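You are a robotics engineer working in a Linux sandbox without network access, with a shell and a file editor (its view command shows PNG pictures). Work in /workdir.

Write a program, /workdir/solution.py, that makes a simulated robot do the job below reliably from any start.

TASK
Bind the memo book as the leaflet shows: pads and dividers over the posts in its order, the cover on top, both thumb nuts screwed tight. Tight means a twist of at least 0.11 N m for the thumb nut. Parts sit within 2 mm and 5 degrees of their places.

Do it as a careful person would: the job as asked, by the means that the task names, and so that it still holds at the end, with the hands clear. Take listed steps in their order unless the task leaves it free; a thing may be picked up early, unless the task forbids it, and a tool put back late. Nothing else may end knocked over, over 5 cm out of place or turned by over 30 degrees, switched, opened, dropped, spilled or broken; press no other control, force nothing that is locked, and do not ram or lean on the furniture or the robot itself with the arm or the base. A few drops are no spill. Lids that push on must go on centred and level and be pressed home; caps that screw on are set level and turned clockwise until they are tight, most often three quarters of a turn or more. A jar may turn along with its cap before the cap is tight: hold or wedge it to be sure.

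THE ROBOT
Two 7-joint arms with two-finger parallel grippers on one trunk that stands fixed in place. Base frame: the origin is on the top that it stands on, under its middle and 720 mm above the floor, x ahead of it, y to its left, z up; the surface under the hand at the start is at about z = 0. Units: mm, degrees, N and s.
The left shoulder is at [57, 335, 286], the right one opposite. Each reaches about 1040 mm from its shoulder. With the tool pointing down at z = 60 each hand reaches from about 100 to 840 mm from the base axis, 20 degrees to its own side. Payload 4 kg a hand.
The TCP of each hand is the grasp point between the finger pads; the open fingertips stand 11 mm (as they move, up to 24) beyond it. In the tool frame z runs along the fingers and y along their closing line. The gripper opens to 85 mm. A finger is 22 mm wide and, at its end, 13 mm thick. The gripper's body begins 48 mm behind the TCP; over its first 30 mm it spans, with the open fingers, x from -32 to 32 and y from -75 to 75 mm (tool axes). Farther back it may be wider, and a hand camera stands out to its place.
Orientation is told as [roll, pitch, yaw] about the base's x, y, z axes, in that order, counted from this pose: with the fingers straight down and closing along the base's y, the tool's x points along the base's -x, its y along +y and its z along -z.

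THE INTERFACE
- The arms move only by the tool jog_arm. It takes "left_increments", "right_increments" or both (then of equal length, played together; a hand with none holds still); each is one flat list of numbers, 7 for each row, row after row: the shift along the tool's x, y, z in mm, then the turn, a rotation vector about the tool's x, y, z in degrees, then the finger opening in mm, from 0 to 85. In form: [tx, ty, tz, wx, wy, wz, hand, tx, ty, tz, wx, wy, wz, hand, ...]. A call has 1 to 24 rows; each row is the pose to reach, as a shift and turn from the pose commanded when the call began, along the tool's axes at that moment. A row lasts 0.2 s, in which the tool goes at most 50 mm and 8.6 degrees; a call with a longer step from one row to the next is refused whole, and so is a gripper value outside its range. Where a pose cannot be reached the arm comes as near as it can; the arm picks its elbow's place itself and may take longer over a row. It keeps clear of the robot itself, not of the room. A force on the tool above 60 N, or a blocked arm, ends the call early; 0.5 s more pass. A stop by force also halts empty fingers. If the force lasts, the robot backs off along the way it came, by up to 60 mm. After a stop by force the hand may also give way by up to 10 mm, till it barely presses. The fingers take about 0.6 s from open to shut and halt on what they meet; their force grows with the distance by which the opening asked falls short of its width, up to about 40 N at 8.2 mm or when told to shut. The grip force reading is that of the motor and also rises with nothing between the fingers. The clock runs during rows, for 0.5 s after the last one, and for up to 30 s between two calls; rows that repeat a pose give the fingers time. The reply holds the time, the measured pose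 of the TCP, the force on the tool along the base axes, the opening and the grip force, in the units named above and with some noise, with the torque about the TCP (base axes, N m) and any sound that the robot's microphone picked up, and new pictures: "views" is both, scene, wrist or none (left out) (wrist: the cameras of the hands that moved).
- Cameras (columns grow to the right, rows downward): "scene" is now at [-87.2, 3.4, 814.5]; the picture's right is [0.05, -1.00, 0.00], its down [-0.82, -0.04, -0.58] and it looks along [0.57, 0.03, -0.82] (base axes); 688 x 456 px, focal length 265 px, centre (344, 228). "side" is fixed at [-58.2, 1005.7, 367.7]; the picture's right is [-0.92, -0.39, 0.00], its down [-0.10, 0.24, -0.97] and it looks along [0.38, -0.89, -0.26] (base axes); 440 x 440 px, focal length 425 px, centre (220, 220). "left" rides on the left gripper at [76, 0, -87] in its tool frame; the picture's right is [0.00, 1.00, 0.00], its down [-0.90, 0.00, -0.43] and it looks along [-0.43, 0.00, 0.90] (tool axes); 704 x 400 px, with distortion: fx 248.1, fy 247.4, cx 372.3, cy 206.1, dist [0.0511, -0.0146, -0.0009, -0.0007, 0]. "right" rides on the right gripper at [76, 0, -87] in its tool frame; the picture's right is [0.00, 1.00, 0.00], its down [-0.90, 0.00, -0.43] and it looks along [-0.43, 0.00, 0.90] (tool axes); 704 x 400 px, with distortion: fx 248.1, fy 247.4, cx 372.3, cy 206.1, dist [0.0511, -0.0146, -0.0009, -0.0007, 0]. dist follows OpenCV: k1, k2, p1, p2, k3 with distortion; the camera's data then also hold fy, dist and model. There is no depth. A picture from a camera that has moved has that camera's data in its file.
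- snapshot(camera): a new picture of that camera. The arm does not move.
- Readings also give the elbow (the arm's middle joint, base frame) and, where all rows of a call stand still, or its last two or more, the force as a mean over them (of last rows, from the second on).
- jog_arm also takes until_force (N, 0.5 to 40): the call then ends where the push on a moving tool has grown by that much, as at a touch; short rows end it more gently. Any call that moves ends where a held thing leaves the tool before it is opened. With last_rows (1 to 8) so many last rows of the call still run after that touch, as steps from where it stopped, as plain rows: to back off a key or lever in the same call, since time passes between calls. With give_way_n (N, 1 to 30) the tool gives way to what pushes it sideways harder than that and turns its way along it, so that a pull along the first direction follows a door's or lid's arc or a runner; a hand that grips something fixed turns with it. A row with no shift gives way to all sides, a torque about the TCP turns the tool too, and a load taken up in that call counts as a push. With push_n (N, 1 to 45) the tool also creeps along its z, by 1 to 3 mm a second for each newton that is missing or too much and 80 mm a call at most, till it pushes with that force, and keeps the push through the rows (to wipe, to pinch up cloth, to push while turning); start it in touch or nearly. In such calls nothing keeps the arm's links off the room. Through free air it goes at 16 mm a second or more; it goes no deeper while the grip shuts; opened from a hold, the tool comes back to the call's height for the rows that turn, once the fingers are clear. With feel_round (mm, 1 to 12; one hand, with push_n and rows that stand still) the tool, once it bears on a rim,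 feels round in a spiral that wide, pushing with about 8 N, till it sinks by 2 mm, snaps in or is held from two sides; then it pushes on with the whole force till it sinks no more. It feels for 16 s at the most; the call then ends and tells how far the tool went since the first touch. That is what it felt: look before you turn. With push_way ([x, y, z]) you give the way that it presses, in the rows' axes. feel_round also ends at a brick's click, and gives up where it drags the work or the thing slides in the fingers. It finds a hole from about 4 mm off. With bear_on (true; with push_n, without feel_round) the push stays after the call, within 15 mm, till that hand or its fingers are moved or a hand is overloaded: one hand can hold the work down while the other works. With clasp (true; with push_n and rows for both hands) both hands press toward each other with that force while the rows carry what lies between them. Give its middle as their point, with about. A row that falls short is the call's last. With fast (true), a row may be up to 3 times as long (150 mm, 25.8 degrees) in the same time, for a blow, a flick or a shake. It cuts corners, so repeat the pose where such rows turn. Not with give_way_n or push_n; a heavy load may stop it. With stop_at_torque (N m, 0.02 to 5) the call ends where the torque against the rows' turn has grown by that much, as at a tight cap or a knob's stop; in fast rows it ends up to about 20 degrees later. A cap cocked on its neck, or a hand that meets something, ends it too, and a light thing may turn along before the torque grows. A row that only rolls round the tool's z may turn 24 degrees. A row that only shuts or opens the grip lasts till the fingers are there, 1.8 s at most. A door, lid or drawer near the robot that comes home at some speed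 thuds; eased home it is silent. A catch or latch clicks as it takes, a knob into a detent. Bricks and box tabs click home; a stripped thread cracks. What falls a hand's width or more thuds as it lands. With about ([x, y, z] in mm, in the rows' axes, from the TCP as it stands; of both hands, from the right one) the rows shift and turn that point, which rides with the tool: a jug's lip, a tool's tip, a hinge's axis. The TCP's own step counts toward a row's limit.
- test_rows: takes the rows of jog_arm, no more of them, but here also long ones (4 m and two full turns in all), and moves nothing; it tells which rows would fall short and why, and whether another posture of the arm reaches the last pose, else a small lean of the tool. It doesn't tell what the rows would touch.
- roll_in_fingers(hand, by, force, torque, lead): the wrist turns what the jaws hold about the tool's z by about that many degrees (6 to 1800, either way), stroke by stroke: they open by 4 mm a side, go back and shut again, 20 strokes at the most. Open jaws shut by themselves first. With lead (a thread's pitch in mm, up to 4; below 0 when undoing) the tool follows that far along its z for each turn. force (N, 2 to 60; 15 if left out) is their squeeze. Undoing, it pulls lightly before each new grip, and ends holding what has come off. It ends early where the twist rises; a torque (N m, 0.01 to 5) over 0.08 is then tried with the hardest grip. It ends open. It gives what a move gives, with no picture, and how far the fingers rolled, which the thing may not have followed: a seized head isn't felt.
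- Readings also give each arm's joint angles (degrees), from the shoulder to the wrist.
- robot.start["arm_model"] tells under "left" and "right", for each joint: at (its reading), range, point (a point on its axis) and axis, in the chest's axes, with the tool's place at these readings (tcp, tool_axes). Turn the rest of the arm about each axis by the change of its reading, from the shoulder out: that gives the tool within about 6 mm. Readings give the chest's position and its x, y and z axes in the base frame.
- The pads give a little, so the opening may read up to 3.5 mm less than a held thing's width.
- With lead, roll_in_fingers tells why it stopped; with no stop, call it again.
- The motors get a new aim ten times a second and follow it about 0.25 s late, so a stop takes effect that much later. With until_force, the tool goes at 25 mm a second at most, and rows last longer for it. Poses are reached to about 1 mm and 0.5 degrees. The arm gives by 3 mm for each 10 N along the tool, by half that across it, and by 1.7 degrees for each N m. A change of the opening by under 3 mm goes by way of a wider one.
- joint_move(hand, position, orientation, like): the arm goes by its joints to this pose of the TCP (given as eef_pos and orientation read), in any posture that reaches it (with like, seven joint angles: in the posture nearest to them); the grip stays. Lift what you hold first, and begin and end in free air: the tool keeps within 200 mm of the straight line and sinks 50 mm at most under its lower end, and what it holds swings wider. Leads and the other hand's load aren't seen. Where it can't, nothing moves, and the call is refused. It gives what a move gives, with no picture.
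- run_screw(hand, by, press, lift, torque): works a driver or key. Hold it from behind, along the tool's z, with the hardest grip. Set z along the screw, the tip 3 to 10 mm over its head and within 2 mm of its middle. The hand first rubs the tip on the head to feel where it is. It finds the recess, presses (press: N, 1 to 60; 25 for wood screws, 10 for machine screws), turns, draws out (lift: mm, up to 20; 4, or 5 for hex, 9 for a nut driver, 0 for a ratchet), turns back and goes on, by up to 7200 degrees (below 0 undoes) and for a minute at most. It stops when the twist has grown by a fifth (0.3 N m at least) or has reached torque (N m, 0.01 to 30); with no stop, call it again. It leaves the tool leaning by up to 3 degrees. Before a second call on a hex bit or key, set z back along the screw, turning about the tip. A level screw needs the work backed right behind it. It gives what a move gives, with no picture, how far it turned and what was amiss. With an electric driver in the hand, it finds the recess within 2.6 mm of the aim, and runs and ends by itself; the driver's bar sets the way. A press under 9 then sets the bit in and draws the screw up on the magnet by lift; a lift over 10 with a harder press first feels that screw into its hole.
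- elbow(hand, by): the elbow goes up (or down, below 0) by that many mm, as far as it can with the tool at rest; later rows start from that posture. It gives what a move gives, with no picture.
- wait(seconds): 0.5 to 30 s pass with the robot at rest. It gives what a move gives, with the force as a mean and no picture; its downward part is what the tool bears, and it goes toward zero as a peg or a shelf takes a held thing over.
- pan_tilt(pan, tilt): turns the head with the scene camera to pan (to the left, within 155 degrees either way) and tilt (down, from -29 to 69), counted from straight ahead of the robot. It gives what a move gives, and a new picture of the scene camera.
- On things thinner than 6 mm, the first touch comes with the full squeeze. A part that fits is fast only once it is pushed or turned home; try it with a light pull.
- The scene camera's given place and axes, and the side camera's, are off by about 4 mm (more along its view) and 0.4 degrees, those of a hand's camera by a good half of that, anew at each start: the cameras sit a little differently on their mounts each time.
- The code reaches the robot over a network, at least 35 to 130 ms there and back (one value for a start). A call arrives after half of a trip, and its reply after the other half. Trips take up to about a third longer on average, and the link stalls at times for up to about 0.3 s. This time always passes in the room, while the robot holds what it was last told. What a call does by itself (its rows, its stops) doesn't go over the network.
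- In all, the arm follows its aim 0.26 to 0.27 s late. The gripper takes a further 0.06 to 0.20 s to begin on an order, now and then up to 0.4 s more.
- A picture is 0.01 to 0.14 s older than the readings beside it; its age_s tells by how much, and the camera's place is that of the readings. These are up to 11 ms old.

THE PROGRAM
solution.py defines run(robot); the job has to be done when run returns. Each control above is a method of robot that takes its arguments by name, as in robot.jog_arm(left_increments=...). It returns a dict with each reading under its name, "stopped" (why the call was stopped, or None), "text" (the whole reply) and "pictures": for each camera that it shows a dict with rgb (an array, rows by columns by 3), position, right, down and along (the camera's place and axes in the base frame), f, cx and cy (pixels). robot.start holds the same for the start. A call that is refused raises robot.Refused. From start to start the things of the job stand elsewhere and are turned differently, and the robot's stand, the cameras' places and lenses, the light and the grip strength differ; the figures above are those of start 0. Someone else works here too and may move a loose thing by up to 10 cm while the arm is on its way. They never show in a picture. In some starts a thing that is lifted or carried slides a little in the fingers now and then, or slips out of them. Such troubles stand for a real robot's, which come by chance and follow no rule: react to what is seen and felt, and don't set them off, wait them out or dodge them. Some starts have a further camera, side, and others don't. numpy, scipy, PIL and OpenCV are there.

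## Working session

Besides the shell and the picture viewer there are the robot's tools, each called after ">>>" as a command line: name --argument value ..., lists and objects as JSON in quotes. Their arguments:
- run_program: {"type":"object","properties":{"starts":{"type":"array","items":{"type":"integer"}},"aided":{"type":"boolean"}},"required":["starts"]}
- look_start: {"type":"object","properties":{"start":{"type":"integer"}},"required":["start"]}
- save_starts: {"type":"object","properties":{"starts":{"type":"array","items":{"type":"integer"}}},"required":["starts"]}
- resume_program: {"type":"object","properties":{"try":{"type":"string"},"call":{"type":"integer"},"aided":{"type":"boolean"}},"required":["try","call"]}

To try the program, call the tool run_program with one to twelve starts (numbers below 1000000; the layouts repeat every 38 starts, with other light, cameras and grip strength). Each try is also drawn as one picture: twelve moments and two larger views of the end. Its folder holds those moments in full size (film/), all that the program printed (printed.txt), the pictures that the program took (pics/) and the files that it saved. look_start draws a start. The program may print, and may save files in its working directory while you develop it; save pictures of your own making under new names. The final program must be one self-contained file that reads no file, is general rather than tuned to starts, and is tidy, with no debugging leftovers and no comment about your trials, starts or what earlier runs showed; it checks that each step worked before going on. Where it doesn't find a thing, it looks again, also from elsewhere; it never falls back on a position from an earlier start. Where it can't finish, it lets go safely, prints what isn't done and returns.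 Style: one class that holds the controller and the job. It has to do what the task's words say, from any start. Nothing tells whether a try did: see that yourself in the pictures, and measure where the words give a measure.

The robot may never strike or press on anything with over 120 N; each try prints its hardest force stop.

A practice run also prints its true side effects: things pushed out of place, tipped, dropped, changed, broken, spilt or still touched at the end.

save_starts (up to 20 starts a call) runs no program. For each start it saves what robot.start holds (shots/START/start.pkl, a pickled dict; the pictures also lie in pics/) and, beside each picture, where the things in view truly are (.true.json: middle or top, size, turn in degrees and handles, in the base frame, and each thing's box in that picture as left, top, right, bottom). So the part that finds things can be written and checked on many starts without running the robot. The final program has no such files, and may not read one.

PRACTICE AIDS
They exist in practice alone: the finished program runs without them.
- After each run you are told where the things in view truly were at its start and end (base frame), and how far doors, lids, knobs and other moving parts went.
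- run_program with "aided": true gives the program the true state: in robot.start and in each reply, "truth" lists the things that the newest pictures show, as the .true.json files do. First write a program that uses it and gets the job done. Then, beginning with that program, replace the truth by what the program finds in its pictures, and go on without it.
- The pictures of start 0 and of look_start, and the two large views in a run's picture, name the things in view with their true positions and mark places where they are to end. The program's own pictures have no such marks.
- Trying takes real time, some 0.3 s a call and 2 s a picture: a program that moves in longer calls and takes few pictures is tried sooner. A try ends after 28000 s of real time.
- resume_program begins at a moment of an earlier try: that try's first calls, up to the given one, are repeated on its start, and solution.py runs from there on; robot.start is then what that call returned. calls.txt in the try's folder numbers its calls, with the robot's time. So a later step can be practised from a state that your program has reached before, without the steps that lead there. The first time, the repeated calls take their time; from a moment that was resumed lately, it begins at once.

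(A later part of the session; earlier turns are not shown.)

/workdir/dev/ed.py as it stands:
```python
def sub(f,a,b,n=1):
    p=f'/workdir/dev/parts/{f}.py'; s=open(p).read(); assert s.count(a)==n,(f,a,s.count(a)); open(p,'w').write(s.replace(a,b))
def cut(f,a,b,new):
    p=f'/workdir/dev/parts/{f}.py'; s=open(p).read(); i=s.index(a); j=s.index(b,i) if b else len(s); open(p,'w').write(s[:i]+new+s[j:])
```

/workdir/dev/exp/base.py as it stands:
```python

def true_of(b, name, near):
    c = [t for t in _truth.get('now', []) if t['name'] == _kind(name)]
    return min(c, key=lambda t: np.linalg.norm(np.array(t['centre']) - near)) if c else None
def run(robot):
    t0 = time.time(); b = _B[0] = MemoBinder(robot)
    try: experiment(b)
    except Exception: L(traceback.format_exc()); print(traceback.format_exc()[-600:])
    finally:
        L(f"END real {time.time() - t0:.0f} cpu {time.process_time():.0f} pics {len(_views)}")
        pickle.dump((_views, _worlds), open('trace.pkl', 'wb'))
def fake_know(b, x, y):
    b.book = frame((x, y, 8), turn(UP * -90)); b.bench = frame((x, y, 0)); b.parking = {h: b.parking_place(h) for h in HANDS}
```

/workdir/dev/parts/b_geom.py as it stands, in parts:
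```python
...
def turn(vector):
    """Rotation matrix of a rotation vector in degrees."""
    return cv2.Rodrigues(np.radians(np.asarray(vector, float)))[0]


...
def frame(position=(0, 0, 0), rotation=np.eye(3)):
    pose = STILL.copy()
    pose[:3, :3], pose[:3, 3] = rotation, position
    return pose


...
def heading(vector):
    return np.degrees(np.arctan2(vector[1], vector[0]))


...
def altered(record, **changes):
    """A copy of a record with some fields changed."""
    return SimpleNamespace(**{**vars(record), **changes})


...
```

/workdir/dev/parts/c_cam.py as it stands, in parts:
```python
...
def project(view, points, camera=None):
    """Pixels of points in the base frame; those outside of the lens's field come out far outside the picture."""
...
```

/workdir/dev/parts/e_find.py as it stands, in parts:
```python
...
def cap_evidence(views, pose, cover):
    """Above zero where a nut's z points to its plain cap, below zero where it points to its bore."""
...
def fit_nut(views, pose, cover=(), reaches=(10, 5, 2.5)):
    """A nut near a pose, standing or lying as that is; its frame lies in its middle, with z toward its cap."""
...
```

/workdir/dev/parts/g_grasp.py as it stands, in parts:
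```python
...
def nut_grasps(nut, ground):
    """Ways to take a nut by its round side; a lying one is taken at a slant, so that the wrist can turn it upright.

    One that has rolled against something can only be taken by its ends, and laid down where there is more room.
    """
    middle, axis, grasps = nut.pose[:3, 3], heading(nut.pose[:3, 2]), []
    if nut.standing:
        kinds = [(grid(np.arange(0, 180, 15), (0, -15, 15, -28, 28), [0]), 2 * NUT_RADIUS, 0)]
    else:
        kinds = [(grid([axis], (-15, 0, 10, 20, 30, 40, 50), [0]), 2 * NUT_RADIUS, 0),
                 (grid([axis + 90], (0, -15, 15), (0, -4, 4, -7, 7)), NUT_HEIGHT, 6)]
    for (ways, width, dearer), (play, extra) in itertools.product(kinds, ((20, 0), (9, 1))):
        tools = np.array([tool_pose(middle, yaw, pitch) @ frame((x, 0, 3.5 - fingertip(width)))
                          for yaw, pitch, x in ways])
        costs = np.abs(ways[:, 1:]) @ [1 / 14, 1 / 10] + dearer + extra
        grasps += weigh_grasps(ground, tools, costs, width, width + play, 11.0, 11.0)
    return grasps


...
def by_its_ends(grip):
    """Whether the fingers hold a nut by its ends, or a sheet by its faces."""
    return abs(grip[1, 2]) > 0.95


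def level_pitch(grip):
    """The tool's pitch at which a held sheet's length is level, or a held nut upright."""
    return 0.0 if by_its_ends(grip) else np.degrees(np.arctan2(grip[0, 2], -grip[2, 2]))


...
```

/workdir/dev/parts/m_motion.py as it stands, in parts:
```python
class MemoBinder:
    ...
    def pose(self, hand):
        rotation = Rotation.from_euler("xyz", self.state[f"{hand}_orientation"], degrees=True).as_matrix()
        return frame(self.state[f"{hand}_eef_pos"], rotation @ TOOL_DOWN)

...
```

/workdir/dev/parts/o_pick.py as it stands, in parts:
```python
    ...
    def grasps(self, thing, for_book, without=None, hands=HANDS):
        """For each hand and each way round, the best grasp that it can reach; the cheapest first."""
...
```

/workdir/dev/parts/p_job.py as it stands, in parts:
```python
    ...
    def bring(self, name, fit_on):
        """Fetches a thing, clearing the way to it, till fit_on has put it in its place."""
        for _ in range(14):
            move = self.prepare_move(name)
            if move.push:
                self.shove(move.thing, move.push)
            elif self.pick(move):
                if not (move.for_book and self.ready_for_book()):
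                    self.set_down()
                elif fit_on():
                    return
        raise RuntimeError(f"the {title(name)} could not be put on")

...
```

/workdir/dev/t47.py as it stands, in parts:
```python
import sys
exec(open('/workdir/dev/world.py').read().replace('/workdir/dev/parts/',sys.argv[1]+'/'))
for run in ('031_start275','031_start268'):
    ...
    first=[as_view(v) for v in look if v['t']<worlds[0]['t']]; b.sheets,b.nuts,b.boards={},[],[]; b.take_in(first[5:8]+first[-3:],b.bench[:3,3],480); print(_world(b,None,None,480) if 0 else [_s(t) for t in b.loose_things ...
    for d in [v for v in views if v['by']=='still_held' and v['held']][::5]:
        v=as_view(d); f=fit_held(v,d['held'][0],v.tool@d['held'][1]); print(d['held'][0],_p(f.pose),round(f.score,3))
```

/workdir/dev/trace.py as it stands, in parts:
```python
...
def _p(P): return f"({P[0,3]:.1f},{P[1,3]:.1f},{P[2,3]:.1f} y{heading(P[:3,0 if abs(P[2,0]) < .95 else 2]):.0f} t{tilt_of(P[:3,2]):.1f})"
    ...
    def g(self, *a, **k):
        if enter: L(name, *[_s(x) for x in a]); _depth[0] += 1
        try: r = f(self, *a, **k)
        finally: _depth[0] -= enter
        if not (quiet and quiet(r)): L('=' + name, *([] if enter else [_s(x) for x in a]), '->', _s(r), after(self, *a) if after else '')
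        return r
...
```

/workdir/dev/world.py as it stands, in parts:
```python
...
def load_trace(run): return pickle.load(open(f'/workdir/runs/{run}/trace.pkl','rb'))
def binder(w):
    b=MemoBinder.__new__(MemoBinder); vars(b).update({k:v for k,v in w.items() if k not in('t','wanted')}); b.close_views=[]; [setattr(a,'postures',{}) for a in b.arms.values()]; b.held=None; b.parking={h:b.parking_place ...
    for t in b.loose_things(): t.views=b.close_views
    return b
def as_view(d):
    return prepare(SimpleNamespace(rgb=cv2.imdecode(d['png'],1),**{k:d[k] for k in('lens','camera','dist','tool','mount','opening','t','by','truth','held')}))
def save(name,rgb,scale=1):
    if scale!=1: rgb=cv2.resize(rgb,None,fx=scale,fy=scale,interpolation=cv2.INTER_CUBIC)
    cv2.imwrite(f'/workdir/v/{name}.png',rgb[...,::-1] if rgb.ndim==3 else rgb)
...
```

```bash
cd /workdir; sed -n 258,273p dev/parts/e_find.py; cat > dev/t60.py <<'E'
exec(open('/workdir/dev/world.py').read())
views,worlds=load_trace('035_start312')
tiles=[]
for d in views:
    if 1400<d['t']<1845 and d['by']!='still_held':
        w=min(worlds,key=lambda w:abs(w['t']-d['t'])+ (1000 if w['t']<d['t']-14 else 0)+(1000 if w['nuts'] and w['nuts'][0].standing else 0))
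        if not w['nuts']: continue
        v=as_view(d); P=w['nuts'][0].pose
        f=fit_nut([v],P)
        if heading(f.pose[:3,2])>0: f.pose=f.pose@frame(rotation=turn([180,0,0]))
        e=cap_evidence([v],f.pose,[])
        c=project(v,f.pose[None,:3,3])[0].round().astype(int)
        print(d['t'],d['by'],_p(f.pose),round(f.score,2),round(e,2),c)
        if 30<c[0]<674 and 30<c[1]<370 and len(tiles)<18:
            im=cv2.resize(v.rgb[c[1]-25:c[1]+25,c[0]-25:c[0]+25],None,fx=5,fy=5,interpolation=cv2.INTER_CUBIC)
            cv2.putText(im,f"{d['t']:.0f} {e:.1f}",(4,16),0,.6,(0,0,255),2); tiles.append(im)
while len(tiles)%6: tiles.append(tiles[0]*0)
save('pic',np.vstack([np.hstack(tiles[i:i+6]) for i in range(0,len(tiles),6)]))
E
export OMP_NUM_THREADS=1 OPENBLAS_NUM_THREADS=1; python dev/t60.py
```

```text
def cap_evidence(views, pose, cover):
    """Above zero where a nut's z points to its plain cap, below zero where it points to its bore."""
    def roughness(view):
        return np.hypot(*view.slopes)[..., :2].mean(-1) / (view.image[..., :2].mean(-1) + 20)

    evidence = 0.0
    for view, end in itertools.product(views, (1, -1)):
        if end * unit(camera_pose(view)[:3, 3] - pose[:3, 3]) @ pose[:3, 2] > 0.3:
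            middle = np.vstack([circle(8) * radius for radius in (1.5, 3)]) + UP * end * NUT_HEIGHT / 2
            values = seen_values([view], apply(pose, middle), roughness, cover)
            evidence += end * np.clip((0.068 - values.mean()) / 0.03, -1, 1) if len(values) == len(middle) else 0
    return evidence


1400.1 look_at (234.4,-250.6,10.3 y-129 t90.0) 0.0 0.0 [272 299]
1411.0 look_at (234.3,-251.1,10.7 y-106 t90.0) 0.8 0.0 [305 180]
1412.6 look_at (234.7,-250.9,10.8 y-104 t90.0) 0.79 0.0 [441 180]
1425.7 pick (234.9,-250.2,10.8 y-105 t90.0) 0.8 1.0 [370 197]
1462.9 look_at (252.6,-260.9,10.2 y-106 t90.0) 0.83 0.0 [304 181]
1464.5 look_at (252.6,-260.9,10.2 y-106 t90.0) 0.73 0.0 [442 182]
1475.3 pick (252.7,-260.8,10.4 y-103 t90.0) 0.87 1.0 [373 195]
1508.3 look_at (271.3,-259.6,10.6 y-101 t90.0) 0.79 0.0 [303 177]
1509.9 look_at (271.6,-259.4,10.6 y-105 t90.0) 0.88 0.0 [441 176]
1515.9 pick (271.4,-259.4,10.5 y-105 t90.0) 0.8 1.0 [368 197]
1556.0 look_at (272.5,-260.7,10.3 y-106 t90.0) 0.81 0.0 [304 182]
1557.6 look_at (272.4,-260.6,10.4 y-105 t90.0) 0.82 0.0 [443 181]
1568.5 pick (273.1,-259.7,10.5 y-106 t90.0) 0.82 1.0 [371 196]
1606.7 look_at (268.5,-260.2,10.4 y-106 t90.0) 0.86 0.0 [300 178]
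1608.3 look_at (268.6,-260.1,10.4 y-107 t90.0) 0.78 0.0 [445 177]
1620.6 pick (269.2,-259.2,10.5 y-105 t90.0) 0.87 1.0 [373 193]
1654.2 look_at (269.8,-259.8,10.6 y-108 t90.0) 0.79 0.0 [301 179]
1655.8 look_at (269.7,-259.7,10.5 y-107 t90.0) 0.88 0.0 [442 179]
1660.9 pick (269.8,-258.6,10.6 y-107 t90.0) 0.87 1.0 [372 195]
1692.1 look_at (269.9,-260.1,10.4 y-109 t90.0) 0.81 0.0 [304 179]
1693.6 look_at (270.0,-260.0,10.4 y-107 t90.0) 0.88 0.0 [440 181]
1699.4 pick (269.8,-259.1,10.4 y-107 t90.0) 0.85 1.0 [370 195]
1732.0 look_at (269.3,-258.9,10.5 y-109 t90.0) 0.75 0.0 [304 178]
1733.6 look_at (269.0,-259.0,10.5 y-107 t90.0) 0.88 0.0 [439 181]
1739.5 pick (269.2,-258.2,10.6 y-108 t90.0) 0.86 1.0 [371 196]
1759.8 look_at (64.3,-193.3,10.3 y-103 t90.0) 0.85 -0.85 [399 304]
1761.5 look_at (60.4,-192.3,10.3 y-107 t90.0) 0.0 0.0 [499 308]
1767.7 look_at (60.5,-192.3,10.4 y-106 t90.0) 0.88 0.0 [305 181]
1769.3 look_at (60.4,-192.3,10.4 y-108 t90.0) 0.85 1.0 [442 179]
1773.0 pick (60.4,-192.3,10.3 y-106 t90.0) 0.84 0.0 [373 197]
1804.0 look_at (162.2,-163.5,10.8 y-106 t90.0) 0.83 1.0 [451 166]
1805.5 look_at (162.4,-163.3,10.7 y-109 t90.0) 0.81 0.0 [306 164]
1809.2 pick (162.6,-163.8,10.8 y-106 t90.0) 0.86 0.0 [374 196]
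1837.5 look_at (184.7,-139.3,11.0 y-105 t90.0) 0.85 0.0 [305 183]
1839.1 look_at (184.4,-139.4,10.9 y-108 t90.0) 0.85 0.0 [441 183]
1844.3 pick (184.9,-138.2,10.8 y-105 t90.0) 0.84 1.0 [370 195]
```

```bash
cd /workdir; python - <<'E'
exec(open('/workdir/dev/ed.py').read())
sub('g_grasp',"NUT_HEIGHT, 6)]","NUT_HEIGHT, 9)]",1)
sub('p_job',"for _ in range(14):","for _ in range(20):",1)
E
cat > dev/t61.py <<'E'
exec(open('/workdir/dev/world.py').read())
import glob
for run in sorted(glob.glob('/workdir/runs/0[23]*/trace.pkl')):
    run=run.split('/')[-2]
    if int(run[:3])<24: continue
    try: views,worlds=load_trace(run)
    except Exception as e: print(run,'ERR',e); continue
    last=None
    for w in worlds:
        if w['wanted']=='nut' and w['nuts'] and any(not n.standing for n in w['nuts']) and len(w['started'])<2:
            try: b=binder(w)
            except Exception as e: print(run,'old'); break
            n=next(n for n in b.nuts if not n.standing)
            if last is not None and np.linalg.norm(n.pose[:3,3]-last)<25: continue
            last=n.pose[:3,3].copy()
            out=[]
            for flip in (0,180):
                m=altered(n,pose=n.pose@frame(rotation=turn([flip,0,0])))
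                b.nuts=[m if x is n or x.pose[0,3]==m.pose[0,3] else x for x in b.nuts]
                gs=b.grasps(m,True)
                out.append(' '.join(f"{g.hand[0]}{g.cost:.1f}{'E' if by_its_ends(g.grip) else 'p%d'%round(level_pitch(g.grip))}" for g in gs))
            print(run,round(w['t']),_p(n.pose),' | '.join(out),flush=True)
E
export OMP_NUM_THREADS=1 OPENBLAS_NUM_THREADS=1; timeout 560 python dev/t61.py
```

```text
024_start29 1466 (217.0,201.5,10.6 y56 t90.0) r11.7p90 r12.7E l17.1E | r6.9p60 l9.5p60 r10.9p-60 l13.6p-60
024_start36 1454 (185.4,-139.8,10.6 y-75 t90.0) l8.3p70 l12.6E r14.3E r14.4E | r7.0p50 r10.7p-40 l11.3p-60 l12.6E
024_start72 1733 (328.6,213.6,10.3 y170 t90.0)  | 
024_start84 1606 (480.3,-13.5,10.5 y17 t90.0) l17.8p105 r18.1p105 l21.8p-105 r22.2p-105 | l9.1p50 r9.5p50 l12.0p-50 r12.4p-50
025_start225 1086 (333.5,121.3,10.7 y32 t90.0) l6.8p50 l8.1p-40 r8.6p70 r13.1E | l6.6p60 r7.5p60 r11.1p-60 l11.1p-60
031_start267 797 (370.5,-105.7,9.9 y80 t90.0) r6.5p50 l6.8p50 r9.7p-50 l10.1p-40 | r7.4p60 l10.0p80 r11.2p-60 l13.1E
032_start275 789 (409.2,-123.2,9.8 y61 t90.0) r6.4p50 l6.9p50 l10.0p-50 r11.3p-50 | r8.3p70 l9.4p70 r12.0p-70 l13.3p-70
032_start283 1026 (195.0,-306.6,10.0 y72 t90.0) l6.8p50 r7.0p50 l9.4p-50 r12.2p-50 | l15.1E l16.7E
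032_start297 777 (297.4,-225.3,10.5 y-92 t90.0) r9.3p50 l10.7p80 r12.8p-50 l14.8p-80 | l9.9p80 r10.2p80 r13.7p-80 l13.8p-80
033_start291 1121 (358.1,-280.7,10.3 y-100 t90.0) r8.4p70 r11.1p-60 l12.8p90 l14.2E | r6.8p50 l6.8p50 r8.6p-40 l9.4p-40
033_start292 758 (190.8,-239.1,10.1 y-50 t90.0) r8.0p50 l9.7p80 r11.4p-50 l13.6p-80 | l8.1p70 l12.2p-70
035_start309 1435 (372.1,170.1,10.2 y-135 t90.0) l6.7p60 r7.8p60 l9.7p-50 r9.9p-50 | l6.7p50 l8.8p-40 r10.3p80 r13.2E
035_start311 1144 (434.1,-36.0,10.1 y-22 t90.0) l9.5p80 r9.8p80 r11.3p-60 l12.9E | l6.8p60 r7.3p60 l9.7p-50 r11.2p-60
035_start311 1314 (210.7,161.6,10.2 y61 t90.0) r8.1p70 l9.0p40 l10.0p-40 r12.7E | l7.3p60 r7.9p60 r10.6p-60 l11.3p-60
035_start312 1400 (234.4,-250.6,10.3 y-129 t90.0) l10.9p90 l12.6E r18.1p105 r21.0p-105 | l8.0p70 r8.4p70 l11.0p-60
035_start312 1510 (271.5,-259.5,10.5 y75 t90.0) l6.9p60 r7.2p60 l10.9p-60 r11.5p-60 | l10.7p90 l12.9E r14.1E r15.9E
035_start312 1769 (60.4,-192.3,10.3 y-107 t90.0) l14.7E l14.7E | l7.2p60 r7.6p60 l10.3p-50
035_start312 1806 (162.3,-163.4,10.7 y-109 t90.0) l10.8p90 l12.9E r20.3p-105 | l6.5p50 r6.9p50 l9.0p-40
035_start312 1839 (184.5,-139.3,10.9 y73 t90.0) l6.6p50 r6.9p50 l9.4p-40 r16.2E | l9.5p80 l12.9E r16.2E r16.4E
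035_start312 1965 (150.5,-118.5,10.2 y-120 t90.0) l9.2p80 l12.7E r19.2p-105 | l6.8p50 r7.0p50 l8.9p-40
035_start316 1583 (329.9,43.0,10.7 y-73 t90.0) r6.6p60 l8.6p70 r11.1p-60 l13.3E | r7.1p60 l8.5p70 r10.6p-60 l12.6p-70
035_start317 2057 (313.0,-376.6,59.2 y96 t90.0) l6.8p50 r8.1p50 r9.7p-40 l10.2p-50 | r8.0p60 r12.0p-50 l16.4p105 l21.3p-105
035_start317 2298 (366.3,-301.2,10.6 y-59 t90.0) r6.4p50 r8.6p-40 l13.5p90 l15.7E | r10.1p70 r10.8p-40 l11.1p-40 l15.7E
```

```bash
cd /workdir; cat dev/x.sh; ls dev; cat dev/ed.py; for f in dev/x*nut* dev/exp/*nut*; do echo "== $f"; cat $f; done 2>/dev/null | head -120
```

```text
#!/bin/bash
cd /workdir; cat dev/parts/*.py dev/trace.py dev/exp/base.py dev/exp/$1.py > solution.py; python -m py_compile solution.py
__pycache__
ba1.py
ba2.py
ba3.py
col.py
collect.py
common.py
data
data.py
diag.py
ed.py
exp
kin.py
layout.py
lib.py
lint.py
mem.sh
mk.sh
mont.py
near.sh
ortho.py
parts
parts_before_wrap
pic.py
t1.py
t10.py
t11.py
t12.py
t13.py
t14.py
t15.py
t16.py
t17.py
t18.py
t19.py
t2.py
t20.py
t21.py
t22.py
t23.py
t24.py
t25.py
t26.py
t3.py
t30.py
t31.py
t32.py
t33.py
t4.py
t40.py
t41.py
t42.py
t43.py
t44.py
t45.py
t46.py
t47.py
t48.py
t49.py
t5.py
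t6.py
t60.py
t61.py
t7.py
t8.py
t9.py
trace.py
world.py
wrap.py
x.sh
x1.py
x2.py
x3.py
x4.py
xbase.py
def sub(f,a,b,n=1):
    p=f'/workdir/dev/parts/{f}.py'; s=open(p).read(); assert s.count(a)==n,(f,a,s.count(a)); open(p,'w').write(s.replace(a,b))
def cut(f,a,b,new):
    p=f'/workdir/dev/parts/{f}.py'; s=open(p).read(); i=s.index(a); j=s.index(b,i) if b else len(s); open(p,'w').write(s[:i]+new+s[j:])
== dev/x*nut*
== dev/exp/*nut*
```

```bash
cd /workdir; cat dev/parts/m_motion.py
```

```text
class MemoBinder:
    """Holds the controller, what is known of the bench, and the job."""

    def __init__(self, robot):
        self.robot = robot
        self.state = robot.start
        self.arms = {hand: self.read_arm_model(hand) for hand in HANDS}
        self.mounts = {hand: inverse(self.pose(hand)) @ self.stated_camera(self.state["pictures"][hand])
                       for hand in HANDS}
        self.opening = dict.fromkeys(HANDS, 85.0)
        self.active = None
        self.book = self.bench = self.leaflet = None
        self.parking = {hand: self.parking_place(hand) for hand in HANDS}
        self.sheets, self.nuts, self.boards, self.close_views = {}, [], [], []
        self.held, self.last_places, self.misses = None, {}, []
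        self.bound, self.started, self.tight = [], [], []

    # ---------------------------------------------------------------------------------------------------- readings

    def pose(self, hand):
        rotation = Rotation.from_euler("xyz", self.state[f"{hand}_orientation"], degrees=True).as_matrix()
        return frame(self.state[f"{hand}_eef_pos"], rotation @ TOOL_DOWN)

    def joints(self, hand):
        return np.array(self.state[f"{hand}_joint angles"], float)

    def width(self, hand):
        return self.state[f"{hand}_gripper_width"]

    def force(self, hand):
        return np.array(self.state[f"{hand}_ft_force"], float)

    def read_arm_model(self, hand):
        told = self.state["arm_model"][hand]
        points = np.array(told["point"], float)
        chest = frame(self.state["chest position"], np.array(self.state["chest axes"], float).T)
        tool = frame(told["tcp"], Rotation.from_matrix(np.array(told["tool_axes"], float).T).as_matrix())
        return SimpleNamespace(points=points, axes=unit(np.array(told["axis"], float)), at=np.array(told["at"], float),
                               limits=np.array(told["range"], float), chest=chest, tool=tool, postures={},
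                               shoulder=apply(chest, [*points[0, :2], points[1, 2]]),
                               upper_arm=np.linalg.norm(points[3] - points[1]),
                               forearm=np.linalg.norm(points[5] - points[3]),
                               hand_length=np.linalg.norm(tool[:3, 3] - points[5]))

    @staticmethod
    def stated_camera(picture):
        axes = np.array([picture["right"], picture["down"], picture["along"]], float).T
        return frame(picture["position"], Rotation.from_matrix(axes).as_matrix())

    def view(self, camera):
        """The newest picture of a camera, with its place and lens."""
        if camera not in self.state["pictures"]:
            self.call("snapshot", camera=camera)
        picture = self.state["pictures"][camera]
        lens = np.array([[picture["f"], 0, picture["cx"]],
                         [0, picture.get("fy", picture["f"]), picture["cy"]],
                         [0, 0, 1]])
        view = SimpleNamespace(rgb=np.ascontiguousarray(picture["rgb"], np.uint8), lens=lens,
                               dist=np.array(picture.get("dist", np.zeros(5)), float),
                               tool=self.stated_camera(picture), mount=STILL, opening=None)
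        if camera in HANDS:
            view.tool, view.mount, view.opening = self.pose(camera), self.mounts[camera], self.width(camera)
        return prepare(view)

    # ------------------------------------------------------------------------------------------------------ moving

    def call(self, control, **arguments):
        """Uses a control and keeps its readings; a refusal counts as a stop."""
        try:
            reply = getattr(self.robot, control)(**arguments)
        except self.robot.Refused as refusal:
            return {"stopped": "refused", "text": str(refusal)}
        self.state = reply if "left_eef_pos" in reply else {**self.state, "pictures": reply["pictures"]}
        return reply

    def rows(self, hand, poses):
        """Rows for a hand's poses; their rotation vectors run on past half a turn."""
        back, rows, last = inverse(self.pose(hand)), [], np.zeros(3)
        for step in (back @ pose for pose in poses):
            vector = turn_vector(step[:3, :3])
            last = min((vector, vector - 360 * unit(vector)), key=lambda option: np.linalg.norm(option - last))
            rows += [*step[:3, 3], *last, self.opening[hand]]
        return {f"{hand}_increments": [float(value) for value in rows]}

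    def jog(self, hand, poses, opening=None, hold=0, look=False, **options):
        """Moves a hand through poses and tells whether it got to the last one."""
        if opening is not None:
            self.opening[hand] = float(np.clip(opening, 0, 85))
        poses = list(poses) + [poses[-1]] * hold
        for first in range(0, len(poses), 20):
            part = line(self.pose(hand), poses[first], 49, 8.5) + poses[first + 1:first + 20]
            pictures = {"views": "wrist"} if look and first + 20 >= len(poses) else {}
            reply = self.call("jog_arm", **self.rows(hand, part), **pictures, **options)
            distance, angle = pose_gap(self.pose(hand), part[-1])
            if reply["stopped"] or distance > 8 or angle > 4:
                return False
        return True

    def move(self, hand, target, step=45.0, **options):
        return self.jog(hand, line(self.pose(hand), target, step), **options)

    def align(self, hand, target, **options):
        """Goes to a pose nearby and trims away what the arm falls short by."""
        for _ in range(3):
            if not self.move(hand, target, 20, hold=1, **options):
                return False
            distance, angle = pose_gap(self.pose(hand), target)
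            if distance < 0.35 and angle < 0.25:
                break
        return True

    def creep(self, hand, target, force, slow=8.0):
        """Goes to a pose, slowly over the last part, and tells whether it got there without a touch."""
        start = self.pose(hand)
        way = target[:3, 3] - start[:3, 3]
        near = shifted(target, -unit(way) * slow)
        far = np.linalg.norm(way) > slow + 2
        poses = line(start, near, 4.5) + line(near, target, 1.3) if far else line(start, target, 1.3)
        return self.jog(hand, poses, until_force=force)

    def set_opening(self, hand, opening):
        return self.jog(hand, [self.pose(hand)], opening=opening, hold=1)

    def raise_elbow(self, hand):
        """Brings an elbow that has swung aside back up."""
        upright = upright_posture(self.arms[hand], self.pose(hand))
        if upright is None or joint_room(self.arms[hand], upright) < 3:
            return
        elbows = [arm_state(self.arms[hand], joints)[1][3] for joints in (self.joints(hand), upright)]
        if np.linalg.norm(elbows[1] - elbows[0]) > 70 and abs(upright[6] - self.joints(hand)[6]) < 150:
            self.call("elbow", hand=hand, by=float(max(elbows[1][2] - elbows[0][2], 5) + 5))

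    # ------------------------------------------------------------------------------------------- planning the ways

    def cards(self):
        """Boxes for the leaflet and the card beside it, with the room behind them."""
        leaflet, span = (self.bench @ frame((150, 0, 0)), 510) if self.leaflet is None else (self.leaflet, 420)
        return [box(leaflet @ CARD_LEAN @ frame((100, 0, 148)), (204, span, 302)),
                box(self.bench @ frame((198, 610, 0)) @ CARD_LEAN @ frame((100, 0, 160)), (204, 226, 324))]

    def sill(self):
        return box(self.bench @ frame((500, 0, 195)), (200, 3000, 36))

    def tall_things(self):
        """Boxes for what even the arm's links can meet: the camera's mast, the walls, the window sill and the cards."""
        mast = box(frame((-45, 0, 450), turn([0, -8, 0])), (44, 44, 720))
        if self.bench is None:
            return [mast]
        walls = [box(self.bench @ frame((550, 0, 400)), (200, 3000, 1600)),
                 box(self.bench @ frame((0, -720, 400)), (3000, 200, 1600))]
        return [mast, *walls, self.sill(), *self.cards()]

    def room(self):
        """Boxes for all that a hand keeps clear of on its ways."""
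        beads = [] if self.bench is None else [box(self.bench @ frame((10, 570, 15)), (154, 104, 30))]
        stand = [box(frame((0, 0, 25)), (86, 86, 50)), box(frame((0, 0, 85)), (144, 60, 60))]
        columns = [box(frame((*arm.shoulder[:2], 160)), (90, 90, 320)) for arm in self.arms.values()]
        return [*self.tall_things(), *beads, *stand, *columns]

    def way_up(self, low, opening, direction=None):
        """A near and a high pose by which a hand comes to a low one or leaves it, and its least gap to the room.

        The way runs along the fingers or in the given direction where it can, else away from the sill and the cards.
        """
        slants = unit(grid((0, -0.35), (0, 0.3, -0.3), [1])) @ self.bench[:3, :3].T
        ways = []
        for direction in (-low[:3, 2] if direction is None else direction, *slants[np.abs(slants @ low[:3, 1]) < 0.4]):
            near, high = shifted(low, 32 * direction), shifted(low, 74 * direction)
            while clearance([shifted(high, UP * z) for z in (0, 30, 60)], OPEN_HAND, [self.sill()]) < 15:
                high = shifted(high, -15 * self.bench[:3, 0])
            gap = clearance(line(low, near, 11) + line(near, high, 15), hand_spheres(opening), self.room())
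            ways.append(SimpleNamespace(near=near, high=high, gap=gap))
            if gap > 10:
                break
        return max(ways, key=lambda way: way.gap)

    def rehearse(self, hand, poses, body):
        """Whether a way keeps the joints off their limits, and the arm off the room and the other arm."""
        arm, joints, room = self.arms[hand], self.joints(hand), self.room()
        if clearance(poses, body, room) < min(9.0, clearance([poses[0], poses[-1]], body, room) - 1):
            return False
        least, straightest, spheres = min(2.5, joint_room(arm, joints) - 0.3), min(14, joints[3] - 2), []
        for pose in poses:
            joints = follow(arm, joints, pose)
            if joint_room(arm, joints) < least or joints[3] < straightest:
                return False
            spheres.append(arm_spheres(arm, joints))
        other = arm_spheres(self.arms[OTHER[hand]], self.joints(OTHER[hand]))

        def gap(postures):
            links = np.vstack([each[:LINK_SPHERES] for each in postures])
            return min(clearance([STILL], links, self.tall_things()), sphere_gap(np.vstack(postures), other) - 5)

        return gap(spheres) > min(5.0, gap(spheres[:1]) - 1)

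    def crossing(self, hand, start, goal, spin, via):
        """A way between two poses that turns the tool by spin and bends round the arm's own shoulder."""
        arm = self.arms[hand]
        (yaw, lean), goal_lean = yaw_and_lean(start), yaw_and_lean(goal)[1]
        corners = np.array([start[:3, 3], *via, goal[:3, 3]])
        along = np.r_[0, np.cumsum(np.linalg.norm(np.diff(corners, axis=0), axis=1) + 1e-6)]
        count = int(np.ceil(max(along[-1] / 44, np.hypot(spin, np.linalg.norm(goal_lean - lean)) / 7.8, 1)))
        nearest = min(230, *[np.linalg.norm((corner - arm.shoulder)[:2]) - 1 for corner in corners[[0, -1]]])
        poses = [start]
        for u in np.arange(1, count) / count:
            place = [np.interp(u * along[-1], along, corners[:, axis]) for axis in range(3)]
            pose = frame(place, turn(lean + (goal_lean - lean) * u) @ turn(UP * (yaw + spin * u)) @ TOOL_DOWN)
            outward = unit((pose[:3, 3] - arm.shoulder) * [1, 1, 0] + [1e-3, 0, 0])
            while wrist_reach(arm, pose) < 262 or np.linalg.norm((pose[:3, 3] - arm.shoulder)[:2]) < nearest:
                pose = shifted(pose, outward * 4)
            poses += line(poses[-1], pose, 48, 8.4)
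        return poses[1:] + line(poses[-1], goal, 48, 8.4)

    def ways(self, hand, goal, height, body):
        """Yields rehearsed ways that rise to a height, cross and come down."""
        arm, start = self.arms[hand], self.pose(hand)
        short = wrap(yaw_and_lean(goal)[0] - yaw_and_lean(start)[0])
        sweep = heading(goal[:3, 3] - arm.shoulder) - heading(start[:3, 3] - arm.shoulder)
        spins = [spin for spin in (short, short - 360 * np.sign(short))
                 if abs(self.joints(hand)[6] + arm.axes[6, 2] * (spin - sweep) * 0.75) < 185]
        for rise, detour in itertools.product((0, 70, 160), (False, True)):
            first, last = (shifted(pose, UP * max(0, height + rise - pose[2, 3])) for pose in (start, goal))
            via = [(270, *pose[1:3, 3]) for pose in (first, last)] if detour else []
            up = line(start, first) if first[2, 3] > start[2, 3] else []
            down = line(last, goal) if last[2, 3] > goal[2, 3] else []
            for spin in spins:
                poses = up + self.crossing(hand, first, last, spin, via) + down
                if self.rehearse(hand, [start] + poses, body):
                    yield poses

    def robot_agrees(self, hand, poses):
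        """Asks the robot whether it can follow a way; it knows its own body best."""
        picked = [poses[i] for i in np.unique(np.linspace(0, len(poses) - 1, 24).round().astype(int))]
        try:
            return "would fall short" not in self.robot.test_rows(**self.rows(hand, picked))["text"]
        except self.robot.Refused:
            return False

    def body(self, hand, opening):
        """Spheres that cover a hand with what it holds."""
        held, spheres = self.held, hand_spheres(max(self.width(hand), opening))
        if held is None or held.hand != hand:
            return spheres
        along = (0,) if held.name == "nut" else (-40, 0, 45)
        return np.vstack([spheres, *((*apply(held.grip, [x, 0, 0]), 30) for x in along)])

    def way_to(self, hand, goal, height, opening=None):
        ways = itertools.islice(self.ways(hand, goal, height, self.body(hand, opening or 0)), 5)
        return next((poses for poses in ways if self.robot_agrees(hand, poses)), None)

    def twist(self, hand):
        """How far the upper arm or the forearm is rolled out of the posture with the elbow up."""
        return np.abs(self.joints(hand)[[2, 4]]).max()

    def unwind(self, hand):
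        """Brings an arm that has twisted itself back to the posture with the elbow up, under its parking place."""
        parking = self.parking[hand]
        goal = tool_pose(parking.place - UP * 90, parking.yaw)
        poses = self.way_to(hand, goal, 125)
        if poses is None:
            here = self.pose(hand)
            inward = (self.arms[hand].shoulder - here[:3, 3]) * [1, 1, 0]
            inward = unit(inward) * np.clip(np.linalg.norm(inward) - 450, 0, 120)
            self.move(hand, shifted(here, inward + UP * max(0.0, 170 - here[2, 3])), 20)
        elif self.jog(hand, poses):
            self.raise_elbow(hand)
        if self.twist(hand) > 40 or pose_gap(self.pose(hand), goal)[0] > 30:
            self.call("joint_move", hand=hand, position=goal[:3, 3].tolist(), orientation=[0.0, 0.0, parking.yaw],
                      like=parking.joints.tolist())

    def give_room(self, hand):
        """Turns a parked hand to the very pose that the other one's plans count on; tells whether it moved."""
        goal = tool_pose(self.parking[hand].place, self.parking[hand].yaw)
        distance, angle = pose_gap(self.pose(hand), goal)
        poses = self.way_to(hand, goal, 0) if distance < 30 and angle > 20 else None
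        return poses is not None and self.jog(hand, poses)

    def travel(self, hand, goal, height=105.0, opening=None, look=False):
        """Goes to a pose through free air."""
        poses = self.way_to(hand, goal, height, opening)
        if poses is None and self.give_room(OTHER[hand]):
            poses = self.way_to(hand, goal, height, opening)
        if poses is None and self.twist(hand) > 70:
            self.unwind(hand)
            poses = self.way_to(hand, goal, height, opening)
        return poses is not None and self.jog(hand, poses, opening=opening, hold=int(look), look=look)

    def strain(self, hand, pose, opening=85.0, by_feel=False):
        """How near an arm comes to its limits and to the room at a pose, elbow up; infinite where it is too near."""
        arm = self.arms[hand]
        gap = clearance([pose], hand_spheres(opening), self.room()) + 6 * by_feel if within_reach(arm, pose) else 0.0
        joints = rough_posture(arm, pose) if gap > 6 else None
        if joints is None:
            return np.inf
        spheres = arm_spheres(arm, joints)
        gap = min(gap, clearance([STILL], spheres[:LINK_SPHERES], self.tall_things()),
                  sphere_gap(spheres, self.parking[OTHER[hand]].spheres) / 4)
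        shares = np.array([ramp(gap, 14, 6), ramp(joint_room(arm, joints), 10, 3), ramp(abs(joints[6]), 155, 167),
                           ramp(joints[3], 55, 24)])
        return 3 * shares.max() if shares.max() < 1 else np.inf

    def reachable(self, hand, pose, opening=85.0):
        return self.strain(hand, pose, opening) < np.inf

    def parking_place(self, hand):
        """Where a hand waits, on its own side and out of the other one's way."""
        arm = self.arms[hand]
        y = SIDE[hand] * (300.0 if self.bench is None else max(300.0, SIDE[hand] * self.bench[1, 3] + 380))
        place = np.array([arm.shoulder[0] + np.sqrt(max(130 ** 2, 320 ** 2 - (y - arm.shoulder[1]) ** 2)), y, 260.0])
        yaw = float(wrap(heading(place - arm.shoulder) + 180))
        joints = upright_posture(arm, tool_pose(place, yaw))
        return SimpleNamespace(place=place, yaw=yaw, joints=joints, spheres=arm_spheres(arm, joints))

    def park(self, hand):
        """Takes a hand to its parking place and tells whether it is there."""
        parking = self.parking[hand]
        if np.linalg.norm(self.pose(hand)[:3, 3] - parking.place) < 30:
            return True
        self.raise_elbow(hand)
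        here = self.pose(hand)
        swing = wrap(yaw_and_lean(here)[0] - heading(here[:3, 3] - self.arms[hand].shoulder) - 180)
        if any(self.travel(hand, tool_pose(parking.place, parking.yaw + option), 130)
               for option in (np.clip(swing, -120, 120), 0)):
            return True
        self.unwind(hand)
        return self.travel(hand, tool_pose(parking.place, parking.yaw))

    def take_turn(self, hand):
        """Lets a hand work, once the other one is out of its way."""
        if not (self.park(OTHER[hand]) or self.park(hand) and self.park(OTHER[hand])):
            raise RuntimeError(f"the {OTHER[hand]} arm could not be moved out of the way")
        self.raise_elbow(hand)
        if self.twist(hand) > 100:
            self.unwind(hand)
        self.active = hand

    def hands_by_reach(self, place):
        """Both hands, first the one that works more easily at a place."""
        def effort(hand):
            return abs(np.linalg.norm((place - self.arms[hand].shoulder)[:2]) - 400) - 80 * (hand == self.active)
        return sorted(HANDS, key=effort)

    def viewpoints(self, hand, target, distance, shifts, yaw):
        """Yields sets of tool poses from which the hand's camera sees a point, those nearest to a yaw first."""
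        ranked = sorted((abs(wrap(turned)) / 2.5 + extra + more, yaw + turned, pitch, far)
                        for turned in range(0, 360, 30)
                        for pitch, extra in ((0, 0), (15, 20), (-18, 25), (30, 80))
                        for far, more in ((1, 0), (1.3, 35), (1.7, 110)))
        for _, yaw, pitch, far in ranked:
            aim = self.mounts[hand][:3, 3] + distance * far * (turn([0, -19, 0]) @ UP)
            poses = [tool_pose(target, yaw, pitch) @ frame(-aim + [0, shift * far, 0]) for shift in shifts]
            if all(pose[2, 3] > 85 and self.reachable(hand, pose) for pose in poses):
                yield sorted(poses, key=lambda pose: pose_gap(pose, self.pose(hand))[0])

    def look_at(self, hand, target, distance=200.0, shifts=(55.0, -55.0), yaw=None):
        """Pictures of a point from places side by side; none where the hand cannot get there."""
        yaw = yaw_and_lean(self.pose(hand))[0] if yaw is None else yaw
        for poses in itertools.islice(self.viewpoints(hand, np.array(target, float), distance, shifts, yaw), 6):
            self.take_turn(hand)
            views = []
            for pose in poses:
                if not self.travel(hand, pose, opening=85, look=True):
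                    break
                views.append(self.view(hand))
            if len(views) == len(poses):
                return views
        return []

    def look_with_either(self, target, *details, first=None):
        hands = sorted(self.hands_by_reach(np.array(target, float)), key=lambda hand: hand != first)
        return next(filter(None, (self.look_at(hand, target, *details) for hand in hands)), [])
```

```bash
cd /workdir; ls dev/exp; cat dev/exp/base.py; cat dev/exp/drops.py; ls dev/exp/*nut* >/dev/null 2>&1 && tail -n 60 dev/exp/*nut*
```

```text
base.py
drops.py
ends.py
flat.py
flat2.py
flat3.py
hand.py
sill.py
sill2.py
sill3.py
steep.py
unw.py

def true_of(b, name, near):
    c = [t for t in _truth.get('now', []) if t['name'] == _kind(name)]
    return min(c, key=lambda t: np.linalg.norm(np.array(t['centre']) - near)) if c else None
def run(robot):
    t0 = time.time(); b = _B[0] = MemoBinder(robot)
    try: experiment(b)
    except Exception: L(traceback.format_exc()); print(traceback.format_exc()[-600:])
    finally:
        L(f"END real {time.time() - t0:.0f} cpu {time.process_time():.0f} pics {len(_views)}")
        pickle.dump((_views, _worlds), open('trace.pkl', 'wb'))
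def fake_know(b, x, y):
    b.book = frame((x, y, 8), turn(UP * -90)); b.bench = frame((x, y, 0)); b.parking = {h: b.parking_place(h) for h in HANDS}
_tv = MemoBinder.travel; _drops = {}; _rng = [None]
def _tv2(self, hand, goal, height=105.0, opening=None, look=False):
    key = (len(self.bound), len(self.started))
    if self.held and self.held.hand == hand and self.over_book(goal[:3, 3], 140, 90) and _drops.get(key, 0) < 1:
        poses = next(self.ways(hand, goal, height, self.body(hand, 0)), None)
        if poses:
            _drops[key] = 1; d = _rng[0].uniform(0, 100); fine = [self.pose(hand)]
            for p in poses: fine += line(fine[-1], p, 5, 2)
            k = max([i for i, p in enumerate(fine) if np.linalg.norm((p - goal)[:2, 3]) >= d] or [0]); a = max(k - 6, 0)
            way = [p for p in poses if np.linalg.norm((p - goal)[:2, 3]) > np.linalg.norm((fine[a] - goal)[:2, 3]) + 1]
            self.jog(hand, way + line(way[-1] if way else self.pose(hand), fine[a])); was = self.opening[hand]
            self.jog(hand, line(self.pose(hand), fine[min(k + 2, len(fine) - 1)], 25), opening=self.held.width + 8, hold=2)
            self.jog(hand, [self.pose(hand)], opening=was, hold=3, look=True)
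            t = true_of(self, self.held.name, self.held_pose()[:3, 3])
            L('DROP', self.held.name, f'd{d:.0f}', _p(self.held_pose()), 'stack', self.stack_top(), [(np.round(np.array(t['centre']) - self.bench[:3, 3]).tolist(), t['yaw'], t['tilt']) for t in _truth.get('now', []) if t['name'] == _kind(self.held.name) and np.linalg.norm((np.array(t['centre']) - self.held_pose()[:3, 3])[:2]) < 110])
            return False
    return _tv(self, hand, goal, height, opening, look)
MemoBinder.travel = _tv2
MemoBinder.tighten = lambda self, post: True
MemoBinder.holds_tight = lambda self, post: True
_sw = MemoBinder.sweep; _sweeps = [0]
def _sw2(self, found):
    _sweeps[0] += not found()
    if _sweeps[0] > 2: raise RuntimeError('too many sweeps')
    return _sw(self, found)
MemoBinder.sweep = _sw2
def experiment(b):
    _rng[0] = np.random.default_rng(int(abs(sum(b.state['left_eef_pos']) * 10 + b.state['pictures']['scene']['rgb'].sum() % 1000)))
    b.run()
```

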